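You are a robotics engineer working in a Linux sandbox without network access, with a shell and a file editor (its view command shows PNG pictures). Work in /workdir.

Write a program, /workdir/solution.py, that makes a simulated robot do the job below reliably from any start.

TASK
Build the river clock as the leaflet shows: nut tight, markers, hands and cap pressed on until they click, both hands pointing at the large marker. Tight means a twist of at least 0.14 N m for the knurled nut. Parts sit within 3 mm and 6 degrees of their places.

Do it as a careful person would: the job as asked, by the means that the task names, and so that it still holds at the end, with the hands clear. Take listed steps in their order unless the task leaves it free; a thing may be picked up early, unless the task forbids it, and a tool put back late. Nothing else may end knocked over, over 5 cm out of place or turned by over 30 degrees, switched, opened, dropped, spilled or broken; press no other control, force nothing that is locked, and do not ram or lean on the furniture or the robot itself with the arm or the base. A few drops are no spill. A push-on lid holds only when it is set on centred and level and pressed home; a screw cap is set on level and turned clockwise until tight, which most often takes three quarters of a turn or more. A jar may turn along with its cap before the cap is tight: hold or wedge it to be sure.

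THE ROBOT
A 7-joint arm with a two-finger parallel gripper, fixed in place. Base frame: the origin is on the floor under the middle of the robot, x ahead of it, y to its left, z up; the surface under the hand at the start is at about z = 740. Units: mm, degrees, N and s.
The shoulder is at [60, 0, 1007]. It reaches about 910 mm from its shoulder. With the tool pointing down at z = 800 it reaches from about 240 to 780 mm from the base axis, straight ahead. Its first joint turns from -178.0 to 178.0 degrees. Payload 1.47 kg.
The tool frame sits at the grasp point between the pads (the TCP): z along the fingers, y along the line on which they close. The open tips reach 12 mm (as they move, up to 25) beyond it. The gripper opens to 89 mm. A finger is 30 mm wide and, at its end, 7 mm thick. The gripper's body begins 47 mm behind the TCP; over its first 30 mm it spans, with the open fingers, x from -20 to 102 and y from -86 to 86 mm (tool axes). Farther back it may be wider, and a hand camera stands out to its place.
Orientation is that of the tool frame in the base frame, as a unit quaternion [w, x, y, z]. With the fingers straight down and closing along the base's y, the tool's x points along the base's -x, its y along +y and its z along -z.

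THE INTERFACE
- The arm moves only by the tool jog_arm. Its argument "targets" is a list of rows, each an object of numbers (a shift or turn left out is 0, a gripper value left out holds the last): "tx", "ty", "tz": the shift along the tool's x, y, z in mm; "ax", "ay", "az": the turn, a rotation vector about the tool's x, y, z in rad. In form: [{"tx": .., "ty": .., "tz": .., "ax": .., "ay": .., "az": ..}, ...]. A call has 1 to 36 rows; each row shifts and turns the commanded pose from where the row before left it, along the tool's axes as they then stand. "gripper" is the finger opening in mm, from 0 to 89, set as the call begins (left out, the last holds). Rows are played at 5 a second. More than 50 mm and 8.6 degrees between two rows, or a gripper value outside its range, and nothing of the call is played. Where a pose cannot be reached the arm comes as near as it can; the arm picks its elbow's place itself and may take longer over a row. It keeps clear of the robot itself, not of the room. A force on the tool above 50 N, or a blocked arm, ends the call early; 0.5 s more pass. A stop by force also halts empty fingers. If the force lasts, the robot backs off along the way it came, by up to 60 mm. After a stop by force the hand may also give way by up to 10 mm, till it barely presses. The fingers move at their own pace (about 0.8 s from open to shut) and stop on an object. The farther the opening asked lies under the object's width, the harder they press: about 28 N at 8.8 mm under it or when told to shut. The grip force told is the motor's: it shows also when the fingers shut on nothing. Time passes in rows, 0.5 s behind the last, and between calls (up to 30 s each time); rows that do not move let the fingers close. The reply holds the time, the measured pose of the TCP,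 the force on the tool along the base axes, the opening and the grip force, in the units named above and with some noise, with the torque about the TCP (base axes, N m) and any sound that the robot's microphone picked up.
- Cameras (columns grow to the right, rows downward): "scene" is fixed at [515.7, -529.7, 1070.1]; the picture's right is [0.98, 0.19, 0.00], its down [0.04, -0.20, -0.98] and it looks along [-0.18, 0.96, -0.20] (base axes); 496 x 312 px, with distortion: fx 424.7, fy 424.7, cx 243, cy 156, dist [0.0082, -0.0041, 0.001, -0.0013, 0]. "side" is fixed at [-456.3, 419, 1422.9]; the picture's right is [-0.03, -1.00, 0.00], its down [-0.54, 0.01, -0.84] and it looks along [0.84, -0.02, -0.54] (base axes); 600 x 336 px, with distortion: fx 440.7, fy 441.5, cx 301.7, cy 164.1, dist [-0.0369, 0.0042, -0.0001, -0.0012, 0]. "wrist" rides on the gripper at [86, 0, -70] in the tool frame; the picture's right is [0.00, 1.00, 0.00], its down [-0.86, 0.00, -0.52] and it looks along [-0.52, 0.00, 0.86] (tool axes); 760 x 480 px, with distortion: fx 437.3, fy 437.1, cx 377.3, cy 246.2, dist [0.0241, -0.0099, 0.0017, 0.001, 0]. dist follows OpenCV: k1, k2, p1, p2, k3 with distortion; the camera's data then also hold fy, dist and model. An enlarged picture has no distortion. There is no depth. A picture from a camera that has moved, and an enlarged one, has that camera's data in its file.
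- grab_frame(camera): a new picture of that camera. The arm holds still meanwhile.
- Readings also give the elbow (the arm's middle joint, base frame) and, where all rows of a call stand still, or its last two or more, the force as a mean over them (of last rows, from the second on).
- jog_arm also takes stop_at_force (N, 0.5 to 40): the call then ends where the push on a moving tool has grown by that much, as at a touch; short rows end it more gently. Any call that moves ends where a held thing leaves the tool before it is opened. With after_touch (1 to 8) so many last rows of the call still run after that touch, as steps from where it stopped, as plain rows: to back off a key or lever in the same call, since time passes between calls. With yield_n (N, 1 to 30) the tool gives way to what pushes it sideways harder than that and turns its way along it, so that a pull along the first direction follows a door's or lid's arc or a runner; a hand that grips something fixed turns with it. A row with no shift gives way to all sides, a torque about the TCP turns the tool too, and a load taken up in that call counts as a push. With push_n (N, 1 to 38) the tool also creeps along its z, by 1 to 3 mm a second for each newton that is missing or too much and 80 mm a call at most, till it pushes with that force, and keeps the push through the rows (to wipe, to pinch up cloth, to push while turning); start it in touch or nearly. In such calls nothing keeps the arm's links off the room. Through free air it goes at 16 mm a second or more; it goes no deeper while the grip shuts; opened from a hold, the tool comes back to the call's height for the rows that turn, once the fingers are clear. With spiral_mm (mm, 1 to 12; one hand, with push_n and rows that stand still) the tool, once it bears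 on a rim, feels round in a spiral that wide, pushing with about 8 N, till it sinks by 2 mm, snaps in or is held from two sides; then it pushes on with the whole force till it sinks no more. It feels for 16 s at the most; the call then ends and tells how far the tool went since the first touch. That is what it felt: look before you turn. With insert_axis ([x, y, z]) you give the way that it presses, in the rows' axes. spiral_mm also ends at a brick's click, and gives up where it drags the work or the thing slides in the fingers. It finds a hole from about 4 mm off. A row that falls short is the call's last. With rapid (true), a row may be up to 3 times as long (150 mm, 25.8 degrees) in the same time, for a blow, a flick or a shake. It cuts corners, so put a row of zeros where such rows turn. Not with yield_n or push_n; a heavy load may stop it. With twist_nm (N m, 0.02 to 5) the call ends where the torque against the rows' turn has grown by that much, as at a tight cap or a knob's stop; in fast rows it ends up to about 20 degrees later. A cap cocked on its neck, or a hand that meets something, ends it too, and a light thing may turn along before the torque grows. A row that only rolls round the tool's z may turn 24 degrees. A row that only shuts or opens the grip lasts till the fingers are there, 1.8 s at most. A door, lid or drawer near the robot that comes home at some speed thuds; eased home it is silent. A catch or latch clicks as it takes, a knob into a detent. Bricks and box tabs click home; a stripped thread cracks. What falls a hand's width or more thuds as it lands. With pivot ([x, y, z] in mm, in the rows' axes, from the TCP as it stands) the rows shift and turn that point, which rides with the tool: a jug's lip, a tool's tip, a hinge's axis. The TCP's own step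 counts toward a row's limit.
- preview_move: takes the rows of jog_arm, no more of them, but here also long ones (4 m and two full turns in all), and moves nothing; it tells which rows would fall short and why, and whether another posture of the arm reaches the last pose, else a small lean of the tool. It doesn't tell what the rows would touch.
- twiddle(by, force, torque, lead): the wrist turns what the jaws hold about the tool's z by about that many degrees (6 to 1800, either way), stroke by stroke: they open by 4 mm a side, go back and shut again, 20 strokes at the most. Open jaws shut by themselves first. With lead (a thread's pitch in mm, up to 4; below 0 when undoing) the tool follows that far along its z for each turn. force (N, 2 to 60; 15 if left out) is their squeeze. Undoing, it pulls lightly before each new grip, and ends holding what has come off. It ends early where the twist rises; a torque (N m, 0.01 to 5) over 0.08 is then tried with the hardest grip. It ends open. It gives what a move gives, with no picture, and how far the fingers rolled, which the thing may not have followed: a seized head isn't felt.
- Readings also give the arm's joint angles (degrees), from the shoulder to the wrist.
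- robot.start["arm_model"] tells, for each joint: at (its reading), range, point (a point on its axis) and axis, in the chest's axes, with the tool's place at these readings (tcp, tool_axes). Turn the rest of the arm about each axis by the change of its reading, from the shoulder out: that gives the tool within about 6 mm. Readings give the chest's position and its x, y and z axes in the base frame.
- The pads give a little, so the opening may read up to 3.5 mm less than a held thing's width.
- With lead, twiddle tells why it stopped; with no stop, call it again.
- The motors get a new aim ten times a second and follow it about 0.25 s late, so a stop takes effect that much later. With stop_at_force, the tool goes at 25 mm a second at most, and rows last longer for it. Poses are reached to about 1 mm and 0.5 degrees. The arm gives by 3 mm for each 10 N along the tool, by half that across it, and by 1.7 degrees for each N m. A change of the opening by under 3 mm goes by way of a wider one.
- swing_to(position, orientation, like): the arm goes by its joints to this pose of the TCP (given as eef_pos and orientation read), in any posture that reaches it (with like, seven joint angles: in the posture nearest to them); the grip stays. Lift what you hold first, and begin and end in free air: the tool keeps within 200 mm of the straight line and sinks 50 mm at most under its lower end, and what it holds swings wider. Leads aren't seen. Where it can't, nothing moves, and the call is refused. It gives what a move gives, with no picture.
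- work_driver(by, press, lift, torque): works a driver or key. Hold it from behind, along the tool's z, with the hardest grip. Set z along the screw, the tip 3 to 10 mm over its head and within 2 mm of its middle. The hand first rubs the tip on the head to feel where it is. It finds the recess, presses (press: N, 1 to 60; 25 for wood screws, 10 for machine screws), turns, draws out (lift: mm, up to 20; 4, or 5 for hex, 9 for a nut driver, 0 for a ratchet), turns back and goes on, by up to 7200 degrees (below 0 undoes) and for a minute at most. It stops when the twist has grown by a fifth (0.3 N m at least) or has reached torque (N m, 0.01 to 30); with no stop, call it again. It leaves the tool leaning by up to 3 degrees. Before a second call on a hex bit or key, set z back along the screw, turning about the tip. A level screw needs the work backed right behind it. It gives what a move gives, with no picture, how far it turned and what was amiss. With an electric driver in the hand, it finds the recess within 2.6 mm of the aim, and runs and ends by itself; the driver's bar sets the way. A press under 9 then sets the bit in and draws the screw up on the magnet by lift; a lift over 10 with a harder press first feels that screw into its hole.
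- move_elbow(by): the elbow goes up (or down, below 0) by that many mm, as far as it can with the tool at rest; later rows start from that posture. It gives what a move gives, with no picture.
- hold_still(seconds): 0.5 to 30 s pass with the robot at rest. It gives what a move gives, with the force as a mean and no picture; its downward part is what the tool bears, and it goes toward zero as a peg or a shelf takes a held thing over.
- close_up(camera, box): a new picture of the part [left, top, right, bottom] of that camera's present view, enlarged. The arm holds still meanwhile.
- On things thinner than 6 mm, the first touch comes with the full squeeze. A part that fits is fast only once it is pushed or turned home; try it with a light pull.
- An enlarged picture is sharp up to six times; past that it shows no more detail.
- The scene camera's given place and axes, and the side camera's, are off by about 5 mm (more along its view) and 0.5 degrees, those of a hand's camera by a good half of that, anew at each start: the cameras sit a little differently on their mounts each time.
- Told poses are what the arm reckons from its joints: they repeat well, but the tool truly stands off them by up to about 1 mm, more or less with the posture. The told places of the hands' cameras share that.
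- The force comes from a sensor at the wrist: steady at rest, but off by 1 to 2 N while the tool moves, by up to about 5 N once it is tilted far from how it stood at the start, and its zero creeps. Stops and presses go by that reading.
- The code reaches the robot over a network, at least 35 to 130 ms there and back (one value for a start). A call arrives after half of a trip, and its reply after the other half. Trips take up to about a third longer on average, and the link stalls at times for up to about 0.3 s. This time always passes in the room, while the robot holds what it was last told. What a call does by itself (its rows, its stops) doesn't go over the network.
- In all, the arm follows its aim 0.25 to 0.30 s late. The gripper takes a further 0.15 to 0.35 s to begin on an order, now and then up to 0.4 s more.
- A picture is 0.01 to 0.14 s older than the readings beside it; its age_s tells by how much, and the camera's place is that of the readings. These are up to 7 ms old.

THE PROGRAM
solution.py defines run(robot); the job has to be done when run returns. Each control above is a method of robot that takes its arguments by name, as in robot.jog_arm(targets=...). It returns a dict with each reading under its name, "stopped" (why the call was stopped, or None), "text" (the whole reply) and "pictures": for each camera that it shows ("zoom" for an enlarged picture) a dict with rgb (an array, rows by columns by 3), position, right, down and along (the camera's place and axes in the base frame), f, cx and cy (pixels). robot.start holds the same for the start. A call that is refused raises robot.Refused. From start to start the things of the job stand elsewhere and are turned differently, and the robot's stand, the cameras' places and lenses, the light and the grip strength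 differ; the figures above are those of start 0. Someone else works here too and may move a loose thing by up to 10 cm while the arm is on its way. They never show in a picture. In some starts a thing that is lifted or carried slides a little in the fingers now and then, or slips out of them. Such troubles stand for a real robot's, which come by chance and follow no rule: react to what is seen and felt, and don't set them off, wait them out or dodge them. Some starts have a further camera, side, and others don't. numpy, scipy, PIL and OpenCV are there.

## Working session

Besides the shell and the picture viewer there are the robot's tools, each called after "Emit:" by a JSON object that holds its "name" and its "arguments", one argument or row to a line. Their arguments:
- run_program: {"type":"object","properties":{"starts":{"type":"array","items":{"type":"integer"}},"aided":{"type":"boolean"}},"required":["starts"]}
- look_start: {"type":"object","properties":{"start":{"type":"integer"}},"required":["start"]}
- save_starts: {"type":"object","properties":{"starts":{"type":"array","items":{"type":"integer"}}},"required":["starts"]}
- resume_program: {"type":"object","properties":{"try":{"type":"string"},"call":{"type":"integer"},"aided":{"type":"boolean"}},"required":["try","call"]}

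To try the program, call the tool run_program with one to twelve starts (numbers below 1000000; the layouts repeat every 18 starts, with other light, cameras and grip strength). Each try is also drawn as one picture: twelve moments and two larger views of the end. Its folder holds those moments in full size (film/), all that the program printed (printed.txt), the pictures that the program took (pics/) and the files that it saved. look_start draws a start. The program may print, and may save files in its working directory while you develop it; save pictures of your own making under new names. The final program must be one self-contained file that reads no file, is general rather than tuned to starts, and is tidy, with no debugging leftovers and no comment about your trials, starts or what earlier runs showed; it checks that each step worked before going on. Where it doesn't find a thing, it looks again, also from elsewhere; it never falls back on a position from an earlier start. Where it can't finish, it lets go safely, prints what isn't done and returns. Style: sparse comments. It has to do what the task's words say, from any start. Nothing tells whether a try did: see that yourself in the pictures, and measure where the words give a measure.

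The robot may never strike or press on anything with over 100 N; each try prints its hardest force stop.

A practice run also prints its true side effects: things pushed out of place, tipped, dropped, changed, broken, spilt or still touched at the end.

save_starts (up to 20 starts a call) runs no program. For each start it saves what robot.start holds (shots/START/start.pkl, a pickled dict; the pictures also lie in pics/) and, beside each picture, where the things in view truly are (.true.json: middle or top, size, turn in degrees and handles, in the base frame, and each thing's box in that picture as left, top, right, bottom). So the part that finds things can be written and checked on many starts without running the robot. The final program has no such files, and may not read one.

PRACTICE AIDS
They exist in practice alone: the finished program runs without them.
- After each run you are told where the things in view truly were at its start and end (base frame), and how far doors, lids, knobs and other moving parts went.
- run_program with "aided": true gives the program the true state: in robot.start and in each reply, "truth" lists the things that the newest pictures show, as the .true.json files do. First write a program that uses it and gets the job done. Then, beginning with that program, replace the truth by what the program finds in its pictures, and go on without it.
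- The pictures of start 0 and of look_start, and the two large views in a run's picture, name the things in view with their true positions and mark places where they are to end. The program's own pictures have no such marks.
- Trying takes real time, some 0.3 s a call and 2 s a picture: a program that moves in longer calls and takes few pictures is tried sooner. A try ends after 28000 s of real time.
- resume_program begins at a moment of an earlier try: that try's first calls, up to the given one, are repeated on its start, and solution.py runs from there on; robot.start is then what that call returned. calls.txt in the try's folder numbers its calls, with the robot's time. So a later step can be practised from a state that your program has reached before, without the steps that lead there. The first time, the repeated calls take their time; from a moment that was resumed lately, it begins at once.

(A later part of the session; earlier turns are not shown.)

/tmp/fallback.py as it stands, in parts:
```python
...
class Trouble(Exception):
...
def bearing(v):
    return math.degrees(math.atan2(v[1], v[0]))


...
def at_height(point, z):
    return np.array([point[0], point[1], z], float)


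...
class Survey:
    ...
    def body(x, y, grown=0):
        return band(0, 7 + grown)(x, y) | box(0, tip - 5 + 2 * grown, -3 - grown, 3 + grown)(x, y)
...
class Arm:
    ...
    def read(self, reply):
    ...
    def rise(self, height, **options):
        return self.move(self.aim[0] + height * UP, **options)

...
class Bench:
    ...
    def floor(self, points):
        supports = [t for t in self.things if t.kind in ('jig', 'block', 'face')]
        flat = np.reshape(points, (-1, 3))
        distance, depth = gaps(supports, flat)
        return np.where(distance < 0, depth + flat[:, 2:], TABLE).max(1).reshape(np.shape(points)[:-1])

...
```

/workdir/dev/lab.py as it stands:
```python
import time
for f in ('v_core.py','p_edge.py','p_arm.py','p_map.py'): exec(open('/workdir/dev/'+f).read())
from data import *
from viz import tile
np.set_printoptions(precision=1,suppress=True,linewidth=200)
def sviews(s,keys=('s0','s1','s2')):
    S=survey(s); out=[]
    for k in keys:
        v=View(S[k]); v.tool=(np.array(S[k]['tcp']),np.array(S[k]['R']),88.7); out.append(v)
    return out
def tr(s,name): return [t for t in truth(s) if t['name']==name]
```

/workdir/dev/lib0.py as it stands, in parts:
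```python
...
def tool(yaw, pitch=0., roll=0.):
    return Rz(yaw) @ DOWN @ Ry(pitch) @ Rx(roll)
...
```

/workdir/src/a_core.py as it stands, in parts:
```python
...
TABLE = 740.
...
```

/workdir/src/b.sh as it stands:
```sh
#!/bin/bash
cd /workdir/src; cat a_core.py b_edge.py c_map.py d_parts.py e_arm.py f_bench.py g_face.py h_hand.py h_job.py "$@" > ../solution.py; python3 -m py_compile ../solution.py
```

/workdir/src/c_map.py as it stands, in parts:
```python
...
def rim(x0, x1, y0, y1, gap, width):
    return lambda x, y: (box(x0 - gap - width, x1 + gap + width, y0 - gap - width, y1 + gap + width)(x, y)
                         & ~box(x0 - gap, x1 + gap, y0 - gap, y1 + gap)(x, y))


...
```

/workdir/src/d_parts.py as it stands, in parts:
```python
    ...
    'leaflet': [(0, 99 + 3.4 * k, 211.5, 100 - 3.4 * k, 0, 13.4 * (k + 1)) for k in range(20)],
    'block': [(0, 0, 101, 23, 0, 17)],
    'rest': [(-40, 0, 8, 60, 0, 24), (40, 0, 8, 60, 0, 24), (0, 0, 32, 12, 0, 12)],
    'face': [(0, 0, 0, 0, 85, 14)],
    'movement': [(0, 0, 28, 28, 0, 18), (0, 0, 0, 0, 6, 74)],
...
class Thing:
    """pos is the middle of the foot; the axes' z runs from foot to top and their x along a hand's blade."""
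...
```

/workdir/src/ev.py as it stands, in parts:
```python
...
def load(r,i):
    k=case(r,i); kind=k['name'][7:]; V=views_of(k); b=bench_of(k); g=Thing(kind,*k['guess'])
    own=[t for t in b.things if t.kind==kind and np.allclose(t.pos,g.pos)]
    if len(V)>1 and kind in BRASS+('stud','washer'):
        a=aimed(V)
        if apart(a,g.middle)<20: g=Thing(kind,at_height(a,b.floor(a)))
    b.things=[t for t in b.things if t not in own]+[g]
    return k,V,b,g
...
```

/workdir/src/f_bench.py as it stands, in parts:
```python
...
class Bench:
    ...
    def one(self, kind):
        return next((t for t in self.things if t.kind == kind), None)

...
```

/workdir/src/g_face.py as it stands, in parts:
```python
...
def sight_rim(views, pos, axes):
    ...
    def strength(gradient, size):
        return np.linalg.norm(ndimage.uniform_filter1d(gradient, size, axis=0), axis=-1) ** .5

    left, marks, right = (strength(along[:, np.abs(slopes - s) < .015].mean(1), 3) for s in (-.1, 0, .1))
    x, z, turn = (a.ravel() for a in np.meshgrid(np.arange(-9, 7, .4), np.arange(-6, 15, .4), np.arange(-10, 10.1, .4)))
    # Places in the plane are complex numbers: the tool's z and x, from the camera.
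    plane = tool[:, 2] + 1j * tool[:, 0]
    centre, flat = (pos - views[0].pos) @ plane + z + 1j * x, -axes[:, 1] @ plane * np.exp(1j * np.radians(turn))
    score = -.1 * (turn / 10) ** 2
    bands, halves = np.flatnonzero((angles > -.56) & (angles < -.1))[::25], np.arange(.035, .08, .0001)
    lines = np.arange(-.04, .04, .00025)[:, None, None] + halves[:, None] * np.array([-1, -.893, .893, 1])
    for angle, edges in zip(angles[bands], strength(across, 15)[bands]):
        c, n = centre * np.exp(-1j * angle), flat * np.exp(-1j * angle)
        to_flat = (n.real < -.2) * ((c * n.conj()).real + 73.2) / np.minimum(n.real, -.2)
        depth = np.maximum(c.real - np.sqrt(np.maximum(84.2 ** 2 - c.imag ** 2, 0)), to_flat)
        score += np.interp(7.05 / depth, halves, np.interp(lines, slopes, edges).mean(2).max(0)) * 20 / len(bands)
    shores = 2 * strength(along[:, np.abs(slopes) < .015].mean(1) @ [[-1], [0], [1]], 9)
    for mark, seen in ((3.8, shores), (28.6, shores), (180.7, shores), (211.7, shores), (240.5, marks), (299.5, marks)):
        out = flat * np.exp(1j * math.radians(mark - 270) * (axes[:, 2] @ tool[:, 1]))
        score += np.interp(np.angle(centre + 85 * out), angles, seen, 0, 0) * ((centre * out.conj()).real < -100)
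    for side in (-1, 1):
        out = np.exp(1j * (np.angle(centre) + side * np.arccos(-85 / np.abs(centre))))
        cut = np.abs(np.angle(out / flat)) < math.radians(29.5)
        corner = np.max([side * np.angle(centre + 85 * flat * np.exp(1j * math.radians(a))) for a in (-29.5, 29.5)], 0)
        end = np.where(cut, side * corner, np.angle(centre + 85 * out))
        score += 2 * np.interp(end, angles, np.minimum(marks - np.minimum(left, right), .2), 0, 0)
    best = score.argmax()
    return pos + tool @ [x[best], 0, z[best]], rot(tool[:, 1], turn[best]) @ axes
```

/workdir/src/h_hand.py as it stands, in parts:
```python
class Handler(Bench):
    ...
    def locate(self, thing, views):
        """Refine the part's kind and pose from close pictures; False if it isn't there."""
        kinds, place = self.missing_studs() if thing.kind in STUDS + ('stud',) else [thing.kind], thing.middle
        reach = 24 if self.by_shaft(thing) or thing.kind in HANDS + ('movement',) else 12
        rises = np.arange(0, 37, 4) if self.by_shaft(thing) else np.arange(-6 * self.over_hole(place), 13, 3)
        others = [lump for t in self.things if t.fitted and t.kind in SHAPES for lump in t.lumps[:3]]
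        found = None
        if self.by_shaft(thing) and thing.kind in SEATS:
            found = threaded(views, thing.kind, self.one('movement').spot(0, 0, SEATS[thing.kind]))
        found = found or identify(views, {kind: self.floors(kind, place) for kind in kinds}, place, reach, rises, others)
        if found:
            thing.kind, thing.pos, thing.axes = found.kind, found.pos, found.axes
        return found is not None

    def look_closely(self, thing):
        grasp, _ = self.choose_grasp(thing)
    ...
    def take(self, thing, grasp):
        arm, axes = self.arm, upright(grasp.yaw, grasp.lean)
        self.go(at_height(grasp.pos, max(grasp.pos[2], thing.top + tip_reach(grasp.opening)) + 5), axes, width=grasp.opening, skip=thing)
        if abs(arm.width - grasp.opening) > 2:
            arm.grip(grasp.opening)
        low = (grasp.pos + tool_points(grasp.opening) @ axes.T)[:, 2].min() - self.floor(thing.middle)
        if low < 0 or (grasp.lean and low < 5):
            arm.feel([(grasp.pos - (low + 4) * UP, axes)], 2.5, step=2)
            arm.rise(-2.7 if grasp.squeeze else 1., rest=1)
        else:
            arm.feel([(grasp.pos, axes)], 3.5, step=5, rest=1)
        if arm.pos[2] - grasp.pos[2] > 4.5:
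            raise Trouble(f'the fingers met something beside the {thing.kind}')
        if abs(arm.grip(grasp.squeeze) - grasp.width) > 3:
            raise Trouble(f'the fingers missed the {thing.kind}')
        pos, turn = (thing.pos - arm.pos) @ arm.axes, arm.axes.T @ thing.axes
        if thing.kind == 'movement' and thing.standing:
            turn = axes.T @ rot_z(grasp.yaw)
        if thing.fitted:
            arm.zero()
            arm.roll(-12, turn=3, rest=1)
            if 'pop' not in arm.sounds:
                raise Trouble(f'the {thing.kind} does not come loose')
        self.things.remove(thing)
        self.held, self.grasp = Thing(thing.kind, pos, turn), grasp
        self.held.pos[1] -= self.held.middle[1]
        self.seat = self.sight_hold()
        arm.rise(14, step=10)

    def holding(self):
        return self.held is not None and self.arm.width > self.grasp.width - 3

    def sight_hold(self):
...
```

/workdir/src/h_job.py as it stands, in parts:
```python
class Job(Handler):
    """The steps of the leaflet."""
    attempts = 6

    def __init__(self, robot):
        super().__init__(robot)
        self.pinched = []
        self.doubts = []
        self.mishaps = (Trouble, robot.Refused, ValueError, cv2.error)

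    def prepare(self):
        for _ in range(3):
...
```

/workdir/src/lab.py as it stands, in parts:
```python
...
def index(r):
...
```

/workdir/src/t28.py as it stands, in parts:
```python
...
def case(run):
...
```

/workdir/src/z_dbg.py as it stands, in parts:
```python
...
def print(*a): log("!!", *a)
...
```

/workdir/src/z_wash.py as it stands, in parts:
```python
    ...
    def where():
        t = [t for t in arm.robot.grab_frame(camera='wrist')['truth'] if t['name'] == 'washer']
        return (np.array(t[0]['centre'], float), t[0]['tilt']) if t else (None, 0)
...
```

View /workdir/runs/061_start196/pics/175_zoom.png

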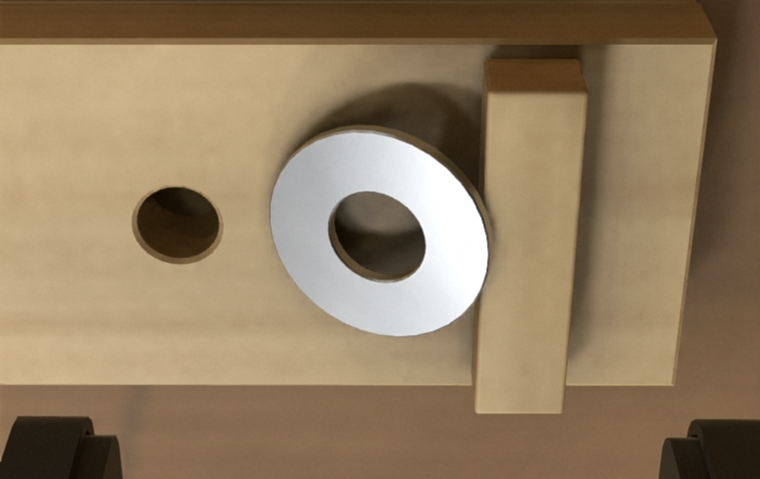

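```bash
cd /workdir; grep '^\* held face' runs/0[4-6]*/log.txt | grep TRUE | sed 's/runs.//; s/.log.txt:. held face//; s/shaft.*//' | awk '{print}' | cut -c1-110 | tail -70; grep -l sight_rim src/*.py
```

```text
042_start108 240 -1 offset -1.4,-0.0,6.4 yaw -45.5 TRUE-est -0.7,0.1,-1.7 yaw -44.0 tilt 1 
042_start124 240 -1 offset 0.2,0.0,4.8 yaw -44.7 TRUE-est 3.0,1.0,-1.4 yaw -45.0 tilt 1 
043_start1 195 1 offset -3.4,-0.0,2.0 yaw -46.0 TRUE-est -0.2,-0.5,-2.5 yaw -46.0 tilt 1 
043_start11 240 -1 offset -1.4,0.0,2.8 yaw -44.1 TRUE-est -0.7,-0.1,-3.4 yaw -44.0 tilt 1 
044_start163 195 1 offset -2.2,-0.0,1.6 yaw -46.3 TRUE-est 0.9,-0.8,-0.4 yaw -46.0 tilt 0 
044_start166 240 -1 offset -1.8,0.0,2.4 yaw -44.4 TRUE-est 1.6,-0.6,-2.1 yaw -44.0 tilt 1 
044_start170 335 -1 offset 0.2,0.0,0.8 yaw -45.9 TRUE-est -0.3,-0.1,-2.4 yaw -45.0 tilt 1 
044_start171 235 -1 offset -1.0,0.0,2.4 yaw -44.0 TRUE-est 1.1,-0.0,-1.0 yaw -44.0 tilt 1 
044_start176 240 -1 offset 0.6,0.0,6.0 yaw -44.4 TRUE-est 0.3,0.6,-0.7 yaw -44.0 tilt 1 
044_start177 235 -1 offset -1.8,-0.0,1.6 yaw -43.6 TRUE-est 0.6,0.4,-2.2 yaw -44.0 tilt 1 
046_start171 235 -1 offset -1.8,0.0,2.4 yaw -43.0 TRUE-est 0.8,-0.3,0.0 yaw -43.0 tilt 0 
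047_start176 240 -1 offset 0.6,-0.0,4.8 yaw -45.3 TRUE-est -0.1,1.1,-1.8 yaw -45.0 tilt 1 
048_start164 240 -1 offset -2.2,-0.0,3.6 yaw -44.3 TRUE-est -0.6,0.6,-0.5 yaw -44.0 tilt 0 
048_start165 280 1 offset -0.2,0.0,2.8 yaw -46.1 TRUE-est -1.1,0.2,0.2 yaw -46.0 tilt 0 
048_start167 240 -1 offset 3.4,0.0,6.8 yaw -43.1 TRUE-est -1.9,2.9,-0.7 yaw -45.0 tilt 0 
048_start168 330 -1 offset -1.0,0.0,2.0 yaw -40.3 TRUE-est -0.3,0.9,-2.5 yaw -45.0 tilt 1 
048_start169 165 -1 offset -0.2,-0.0,1.2 yaw -45.2 TRUE-est 0.6,-0.2,-2.3 yaw -45.0 tilt 1 
048_start172 240 -1 offset -0.6,-0.0,3.6 yaw -42.3 TRUE-est -0.3,-0.7,-0.8 yaw -45.0 tilt 0 
049_start173 240 -1 offset -1.4,-0.0,2.0 yaw -43.7 TRUE-est 1.4,-0.3,-1.1 yaw -44.0 tilt 1 
049_start174 170 -1 offset 1.4,0.0,2.4 yaw -46.0 TRUE-est 0.5,0.1,0.6 yaw -45.0 tilt 0 
049_start175 185 1 offset -1.8,-0.0,1.2 yaw -45.1 TRUE-est 0.0,-0.1,-1.8 yaw -46.0 tilt 0 
049_start179 175 -1 offset -1.0,0.0,2.0 yaw -38.7 TRUE-est 0.3,-0.3,-2.7 yaw -45.0 tilt 1 
049_start180 240 -1 offset -2.6,0.0,3.6 yaw -43.1 TRUE-est -0.1,-0.9,-1.8 yaw -44.0 tilt 1 
049_start181 195 1 offset 0.6,-0.0,2.0 yaw -44.1 TRUE-est -0.1,-1.4,-3.1 yaw -44.0 tilt 1 
049_start184 240 -1 offset -2.2,-0.0,2.4 yaw -43.2 TRUE-est 0.8,0.6,-0.4 yaw -44.0 tilt 0 
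049_start188 335 -1 offset -0.6,0.0,1.6 yaw -45.5 TRUE-est -0.3,0.8,-1.8 yaw -45.0 tilt 1 
049_start189 235 -1 offset -1.0,-0.0,3.6 yaw -45.3 TRUE-est -1.4,0.4,0.2 yaw -44.0 tilt 0 
049_start195 235 -1 offset -1.8,-0.0,1.2 yaw -43.8 TRUE-est 0.2,0.4,-1.2 yaw -44.0 tilt 0 
050_start167 240 -1 offset -1.4,-0.0,5.6 yaw -53.5 TRUE-est 0.0,-0.6,-0.7 yaw -45.0 tilt 0 
050_start168 330 -1 offset -1.4,0.0,1.2 yaw -52.1 TRUE-est -0.5,0.4,-1.8 yaw -45.0 tilt 0 
050_start179 240 -1 offset -1.8,0.0,1.6 yaw -50.7 TRUE-est 0.7,-0.2,-2.6 yaw -44.0 tilt 1 
050_start181 195 1 offset -1.4,-0.0,7.2 yaw -55.0 TRUE-est 0.2,-0.9,-2.9 yaw -45.0 tilt 1 
051_start168 330 -1 offset -1.0,-0.0,2.0 yaw -54.9 TRUE-est -0.3,-0.5,-2.5 yaw -45.0 tilt 0 
051_start181 195 1 offset -1.0,0.0,0.4 yaw -35.9 TRUE-est 0.7,-0.9,-2.5 yaw -46.0 tilt 1 
052_start182 240 -1 offset -1.0,0.0,3.2 yaw -44.3 TRUE-est -0.2,-0.3,-2.3 yaw -44.0 tilt 1 
052_start185 240 -1 offset -2.2,-0.0,4.0 yaw -44.4 TRUE-est -0.4,0.3,-0.6 yaw -44.0 tilt 0 
052_start187 165 -1 offset 0.2,0.0,2.0 yaw -45.1 TRUE-est -0.3,-0.3,-1.7 yaw -45.0 tilt 1 
052_start190 325 -1 offset -2.6,-0.0,1.2 yaw -44.9 TRUE-est 0.5,1.4,-1.4 yaw -44.0 tilt 0 
054_start204 330 -1 offset -0.6,0.0,1.2 yaw -45.1 TRUE-est -0.0,0.3,-1.7 yaw -44.0 tilt 0 
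054_start205 165 -1 offset -0.2,0.0,1.2 yaw -45.5 TRUE-est 0.8,0.4,-3.0 yaw -45.0 tilt 1 
054_start207 235 -1 offset -1.0,0.0,0.8 yaw -43.9 TRUE-est 1.6,-0.1,0.3 yaw -44.0 tilt 0 
059_start183 280 1 offset -1.4,0.0,2.8 yaw -45.8 TRUE-est 0.6,-0.2,-1.7 yaw -46.0 tilt 1 
059_start186 330 -1 offset -1.4,0.0,1.2 yaw -45.0 TRUE-est -0.3,0.8,-0.8 yaw -44.0 tilt 0 
059_start191 240 -1 offset -2.6,0.0,4.0 yaw -42.3 TRUE-est 1.0,-0.1,-2.6 yaw -44.0 tilt 1 
059_start196 240 -1 offset -1.8,0.0,4.8 yaw -44.0 TRUE-est 0.5,0.0,-2.2 yaw -44.0 tilt 1 
061_start183 280 1 offset -2.2,0.0,1.2 yaw -45.8 TRUE-est 1.1,0.7,-1.0 yaw -46.0 tilt 0 
061_start185 240 -1 offset 6.2,0.0,10.4 yaw -43.0 TRUE-est -7.6,7.6,-0.7 yaw -44.0 tilt 0 
061_start185 345 1 offset 0.6,-0.0,1.2 yaw -44.5 TRUE-est -0.9,1.0,-1.2 yaw -45.0 tilt 0 
061_start191 240 -1 offset -1.4,0.0,3.6 yaw -45.0 TRUE-est -0.5,0.1,-2.6 yaw -44.0 tilt 1 
061_start196 240 -1 offset -1.8,0.0,7.6 yaw -45.4 TRUE-est -0.7,0.2,-1.8 yaw -44.0 tilt 0 
src/g_face.py
src/h_job.py
src/t18.py
src/t28.py
src/t29.py
src/x2.py
src/z_mis.py
```

```bash
cd /workdir/src; cat t28.py; echo ------; cat t29.py; echo -----; cat lab.py | head -70
```

```text
from lab import *
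import re
def case(run):
    L=open(run+'/log.txt').read().split('\n'); i=[k for k,l in enumerate(L) if 'held face' in l][0]
    n=int(re.search(r'#(\d+)',L[i-1]).group(1)); ang,side=map(int,L[i].split()[3:5])
    mount=np.array(eval(re.search(r'mount (\S+)','\n'.join(L)).group(1)))
    name=run.split('/')[-1]; files=sorted(glob.glob(run+'/pics/*.png')); ns=[f.split('/')[-1][:3] for f in files]
    first=[k for k in range(len(ns)-3) if 'wrist' in files[k] and all('zoom' in f for f in files[k+1:k+4]) and int(ns[k+3])-int(ns[k+1])==2][0]
    V=[pic_view(name,m,14,mount) for m in ns[first:first+4]]
    for v in V[1:]: v.tool=V[0].tool
    tp,ta,_=V[0].tool; p=Pinch(ang,side); axes=ta@p.hold[1].T
    m=re.search(r'offset (\S+) yaw (\S+) TRUE-est (\S+) yaw (\S+)',L[i])
    return V,tp-axes@p.hold[0],axes,ang,side,float(m.group(4)),np.array(eval(m.group(1))),np.array(eval(m.group(3))),float(m.group(2))
if __name__=='__main__':
    ims=[]
    for r in ('049_start179','048_start168','048_start172'):
        V,pos,axes,ang,side,ty,*_=case('/workdir/runs/'+r); p,a=sight_rim(V,pos,axes); print(r,ang,bearing(a[:,0]),bearing(axes[:,0]),ty)
        im=V[0].rgb.astype(np.uint8).copy()
        for (P,A,c) in ((pos,axes,(0,255,0)),(p,a,(255,0,0))):
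            for mk in (3.8, 28.6, 180.7, 211.7, 240.5, 299.5):
                u=V[0].project(P+A@(85*heading(mk)+[0,0,7])); 
                if (A@heading(mk))@(V[0].pos-P)>85: cv2.circle(im,(int(u[0]+(40 if c[0] else 55)),int(u[1])),3,c,-1)
        ims.append(small(im[:,230:530],400,r,.6))
    cv2.imwrite('/workdir/m1.png',tile(ims,3))
------
from t28 import *
import os
src=open('g_face.py').read(); body=src[src.index('def sight_rim'):]
def variant(*subs):
    s=body
    for a,b in subs: assert a in s,a; s=s.replace(a,b)
    g=dict(globals()); exec(s,g); return g['sight_rim']
old="""    for mark in (3.8, 28.6, 180.7, 211.7, 240.5, 299.5):
        out = flat * np.exp(1j * math.radians(mark - 270) * (axes[:, 2] @ tool[:, 1]))
        score += np.interp(np.angle(centre + 85 * out), angles, marks, 0, 0) * ((centre * out.conj()).real < -100)
"""
new="""    shores = SH * strength(along[:, np.abs(slopes) < .015].mean(1) @ [[-1], [0], [1]], 9)
    for mark, seen in ((3.8, shores), (28.6, shores), (180.7, shores), (211.7, shores), (240.5, np.minimum(marks,CAP)), (299.5, np.minimum(marks,CAP))):
        out = flat * np.exp(1j * math.radians(mark - 270) * (axes[:, 2] @ tool[:, 1]))
        score += np.interp(np.angle(centre + 85 * out), angles, seen, 0, 0) * ((centre * out.conj()).real < -100)
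"""
def v(sh,cap,pr): return variant((old,new.replace('SH',str(sh)).replace('CAP',str(cap))),('-.1 * (turn / 10) ** 2','-%s * (turn / 10) ** 2'%pr))
VAR={'old':variant(),'p1':variant(('-.1 * (turn / 10) ** 2','-1 * (turn / 10) ** 2')),'s2':v(2,9,.1),'s2p.5':v(2,9,.5),'s1.5p1':v(1.5,9,1),'s2cp.5':v(2,.12,.5)}
E={k:[] for k in VAR}; names=[]
for run in sorted(glob.glob('/workdir/runs/0*')):
    if run.split('/')[-1][:3] not in ('029','033','034','035','042','043','044','046','047','048','049'): continue
    try: V,pos,axes,ang,side,ty,off,d,ey=case(run)
    except Exception as e: continue
    ta=V[0].tool[1]; true=None
    for k,f in VAR.items():
        p,a=f(V,pos,axes)
        if true is None: true=p+d
        E[k].append([*((p-true)*[1,1,0]@ta)[[0,2]],bearing(a[:,0])-ty])
    names.append(run[14:]+':%d'%ang)
for k,e in E.items():
    e=np.array(e); print(k,len(e),'rms',np.sqrt((e**2).mean(0)).round(2).tolist(),'max',np.abs(e).max(0).round(1).tolist(),[(names[i],e[i].round(1).tolist()) for i in np.flatnonzero((np.abs(e)>[2,3,1.9]).any(1))])
-----
import time, pickle, glob, sys
for f in ('a_core','b_edge','c_map','d_parts','e_arm','f_bench','g_face','h_hand','h_job'):
    if glob.glob('/workdir/src/%s.py'%f): exec(compile(open('/workdir/src/%s.py'%f).read(),f,'exec'))
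sys.path.append('/workdir/dev')
from data import survey as old_survey, truth as old_truth
from viz import tile
np.set_printoptions(precision=1,suppress=True,linewidth=200)
def sviews(s,keys=('s0','s1','s2')):
    S=old_survey(s)
    return [View(S[k],(np.array(S[k]['tcp']),np.array(S[k]['R']),88.7),np.zeros(6)) for k in keys]
def start(s): return pickle.load(open(f'/workdir/shots/{s}/start.pkl','rb'))
def foot(t):
    p=np.array(t['centre'],float); p[2]=t['foot_top_z'][0]
    return p-{'hour hand':15,'minute hand':22,'clock face':5.5}.get(t['name'],0)*heading(t['yaw']+90)
def rundir(r):
    g=sorted(glob.glob('/workdir/runs/*' if r is None else '/workdir/runs/%s'%r)); return g[-1]
def kept(r=None):
    f=open(rundir(r)+'/keep.pkl','rb'); out=[]
    while True:
        try: k=pickle.load(f)
        except Exception: return out
        out.append(k)
def views_of(k): return [View(v['pic'],v['tool'],k['mount'] if v['tool'] is not None else np.zeros(6)) for v in k['views']]
def small(rgb,w,text='',gamma=.7):
    im=(255*(np.asarray(rgb)[...,::-1]/255.)**gamma).astype(np.uint8)
    im=cv2.resize(im,(w,int(w*im.shape[0]/im.shape[1])),interpolation=cv2.INTER_AREA); cv2.putText(im,text,(4,14),0,.5,(0,255,255),1); return im
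def drawn(v,edges,colour=(0,255,0)):
    im=v.rgb.astype(np.uint8).copy()
    for u in v.project(edges[:,:3]): cv2.circle(im,(int(u[0]*8),int(u[1]*8)),12,colour,-1,cv2.LINE_AA,3)
    return im
def bench_of(k,s=0):
    b=(Job if 'Job' in globals() else Bench).__new__(Job if 'Job' in globals() else Bench); b.things=[]; b.colour=k['colour']; b.held=None; b.surveys=1
    for kind,p,a,f in k['things']: t=Thing(kind,p,a); t.fitted=f; b.things.append(t)
    return b
import json
def pic_view(run,n,width=6,mount=np.zeros(6)):
    f=sorted(glob.glob(rundir(run)+'/pics/%s*.png'%n))[-1]; p=json.load(open(f[:-4]+'.json')); p['rgb']=cv2.imread(f)[...,::-1]
    v=View(p,None,mount); axes=v.told[1]@np.array([[0,1,0],[-.856,0,-.517],[-.517,0,.856]])
    v.tool=(v.told[0]-axes@[86,0,-70],axes,width); return v
import types
def fake(k, s):
    b=bench_of(k); st=start(100+(s-100)%18); b.arm=types.SimpleNamespace(kin=Kinematics(st), aim=(np.array([450,200,900.]),upright(30)), pos=np.array([450,200,900.]), mount=k['mount'], width=40); b.blanks=[]; b.keep_out=np.zeros((0,3)); return b
import os
def index(r):
    d=rundir(r); p=d+'/keep.idx'
    if not os.path.exists(p):
        f=open(d+'/keep.pkl','rb'); out=[]
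        while True:
            at=f.tell()
            try: k=pickle.load(f)
            except Exception: break
            out.append(dict(at=at,name=k['name'],things=k['things'],truth=k['truth'],guess=k.get('guess')))
        pickle.dump(out,open(p,'wb'))
    return pickle.load(open(p,'rb'))
def case(r,i):
    f=open(rundir(r)+'/keep.pkl','rb'); f.seek(index(r)[i]['at']); return pickle.load(f)
def crop(v,P,half=110,w=380,text=''):
    u=v.project(np.array(P,float)); h=half*v.scale(np.array(P,float))
    M=np.array([[w/(2*h),0,w/2-u[0]*w/(2*h)],[0,w/(2*h),w/2-u[1]*w/(2*h)]])
    return small(cv2.warpAffine(v.rgb,M,(w,w),flags=cv2.INTER_CUBIC).clip(0,255),w,text)
def save(ims,cols,name='m1'): cv2.imwrite('/workdir/%s.png'%name,tile(ims,cols))
```

```bash
cd /workdir/src; cat > t36.py <<'EOF'
from t28 import *
src=open('g_face.py').read(); body=src[src.index('def sight_rim'):]
s=body.replace("    best = score.argmax()\n","    return score,x,z,turn\n    best = score.argmax()\n")
g=dict(globals()); exec(s,g); f=g['sight_rim']
D=[]
for run in sorted(glob.glob('/workdir/runs/0*')):
    if run.split('/')[-1][:3] not in ('029','033','034','035','042','043','044','046','047','048','049','052','054','059','061'): continue
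    try: V,pos,axes,ang,side,ty,off,d,ey=case(run)
    except Exception as e: continue
    ta=V[0].tool[1]; score,x,z,turn=f(V,pos,axes)
    true=np.array([off[0],off[2]])+(d*[1,1,0]@ta)[[0,2]]
    D.append((run[14:]+':%d'%ang,score.astype(np.float32),true,ty-bearing(axes[:,0]),np.sign(ta[2,1])))
pickle.dump((D,x,z,turn),open('/workdir/dev/rim.pkl','wb'))
EOF
time python3 t36.py; cat > t37.py <<'EOF'
import pickle,numpy as np
D,x,z,turn=pickle.load(open('/workdir/dev/rim.pkl','rb'))
T=np.array([d[2] for d in D]); print(len(D),'true x',np.percentile(T[:,0],[0,5,50,95,100]).round(1),'z',np.percentile(T[:,1],[0,5,50,95,100]).round(1))
for px,pz in ((0,0),(.01,0),(.02,0),(.04,0),(.08,0),(.02,.01),(.04,.02),(.08,.02)):
    E=[]
    for n,s,t,tt,sg in D:
        b=(s-px*np.abs(x+1.3)-pz*np.abs(z-2.5)).argmax(); E.append([x[b]-t[0],z[b]-t[1],sg*turn[b]-tt])
    E=np.array(E); print(px,pz,np.sqrt((E**2).mean(0)).round(2),[(D[i][0],E[i].round(1).tolist()) for i in np.flatnonzero((np.abs(E)>[2.2,3,2.5]).any(1))])
EOF
python3 t37.py
```

```text
58 true x [-3.9 -3.  -1.4  0.7  1. ] z [-0.6  1.2  3.1  6.9  8. ]
0 0 [0.72 1.01 0.8 ] [('035_start124:240', [0.4, -3.1, -0.0]), ('061_start185:240', [-0.3, 1.8, -3.0])]
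0.01 0 [0.73 1.06 0.81] [('035_start124:240', [0.4, -3.1, -0.0]), ('061_start185:240', [-0.3, 1.8, -3.0])]
0.02 0 [0.73 1.07 0.81] [('035_start124:240', [0.4, -3.1, -0.0]), ('061_start185:240', [-0.3, 1.8, -3.0])]
0.04 0 [0.73 1.07 0.81] [('035_start124:240', [0.4, -3.1, -0.0]), ('061_start185:240', [-0.3, 1.8, -3.0])]
0.08 0 [0.74 1.07 0.82] [('035_start124:240', [0.4, -3.1, -0.0]), ('061_start185:240', [-0.3, 1.8, -3.0])]
0.02 0.01 [0.73 1.02 0.77] [('035_start124:240', [0.4, -3.1, -0.0]), ('061_start185:240', [-0.3, 1.8, -3.0])]
0.04 0.02 [0.73 1.01 0.77] [('035_start124:240', [0.4, -3.1, -0.0]), ('061_start185:240', [-0.3, 1.8, -3.0])]
0.08 0.02 [0.73 1.02 0.78] [('035_start124:240', [0.4, -3.1, -0.0]), ('061_start185:240', [-0.3, 1.8, -3.0])]
real	1m7.825s
user	1m6.433s
sys	0m2.243s
```

```bash
cd /workdir/src; cat > t38.py <<'EOF'
import pickle,numpy as np
D,x,z,turn=pickle.load(open('/workdir/dev/rim.pkl','rb'))
out=[]
for n,s,t,tt,sg in D:
    near=np.hypot(x-t[0],(z-t[1])/1.5)<2.2
    far=np.hypot(x-t[0],(z-t[1])/1.5)>4
    b=np.where(far,s,-9).argmax()
    out.append((s[near].max()-s[b],n,round(x[b]-t[0],1),round(z[b]-t[1],1)))
for o in sorted(out)[:14]: print('%.2f'%o[0],*o[1:])
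print(np.median([o[0] for o in out]))
EOF
python3 t38.py;  cat e0.txt e1.txt | cut -d' ' -f1 | sort | uniq -c; grep -hv '^ok\|^non' e0.txt e1.txt; pgrep -af ev5
```

```text
0.02 061_start185:240 8.1 5.8
0.08 048_start167:240 4.1 1.9
0.12 029_start118:240 6.2 3.2
0.21 059_start196:240 4.7 2.3
0.23 034_start110:240 5.2 3.3
0.25 035_start148:240 6.0 5.1
0.26 029_start108:240 4.4 2.9
0.31 049_start189:235 4.2 3.3
0.33 042_start108:240 4.3 2.3
0.34 048_start164:240 6.7 3.2
0.37 034_start119:240 8.9 6.0
0.38 033_start15:235 5.3 3.8
0.43 029_start119:240 5.5 3.9
0.43 061_start196:240 4.8 3.0
0.6645055
      4 MISS
     16 non
    170 ok
MISS 043/1 5 movement 8 | picked - | true ag0.34 sh0.42 | false ag0.25 sh0.35
MISS 052/185 177 hour 0 | picked - | true - | false ag0.29 sh0.39
MISS 052/190 84 hour 0 | picked - | true - | false ag0.31 sh0.60
MISS 059/196 18 washer 0 | picked - | true - | false ag0.40 sh0.32
```

```bash
cd /workdir/src; python3 - <<'EOF'
def sub(f,a,b):
    s=open(f).read(); assert s.count(a)==1,(f,a,s.count(a)); open(f,'w').write(s.replace(a,b))
sub('g_face.py',"    score = -.1 * (turn / 10) ** 2\n","    score = -.1 * (turn / 10) ** 2 - .03 * np.abs(x + 1)\n")
sub('d_parts.py',"    'block': [(0, 0, 101, 23, 0, 17)],\n","    'block': [(0, 0, 101, 23, 0, 17)],\n    'bar': [(0, 0, 5.5, 23, 0, 9)],\n")
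sub('h_hand.py',"""            thing.kind, thing.pos, thing.axes = found.kind, found.pos, found.axes
""","""            thing.kind, thing.pos, thing.axes = found.kind, found.pos, found.axes
            if thing.kind == 'washer' and self.floor(thing.pos) == TABLE + 17 and thing.pos[2] > TABLE + 24 and not self.one('bar'):
                self.things.append(Thing('bar', at_height(thing.pos, TABLE + 17), self.one('block').axes))
""")
sub('h_hand.py',"""        arm.rise(14, step=10)

    def holding""","""        arm.rise(14, step=10)
        if not self.holding():
            raise Trouble(f'the {thing.kind} did not come up with the fingers')

    def holding""")
sub('h_job.py',"    attempts = 6\n","    attempts = 8\n")
EOF
./b.sh z_dbg.py
```

```text
(no output)
```

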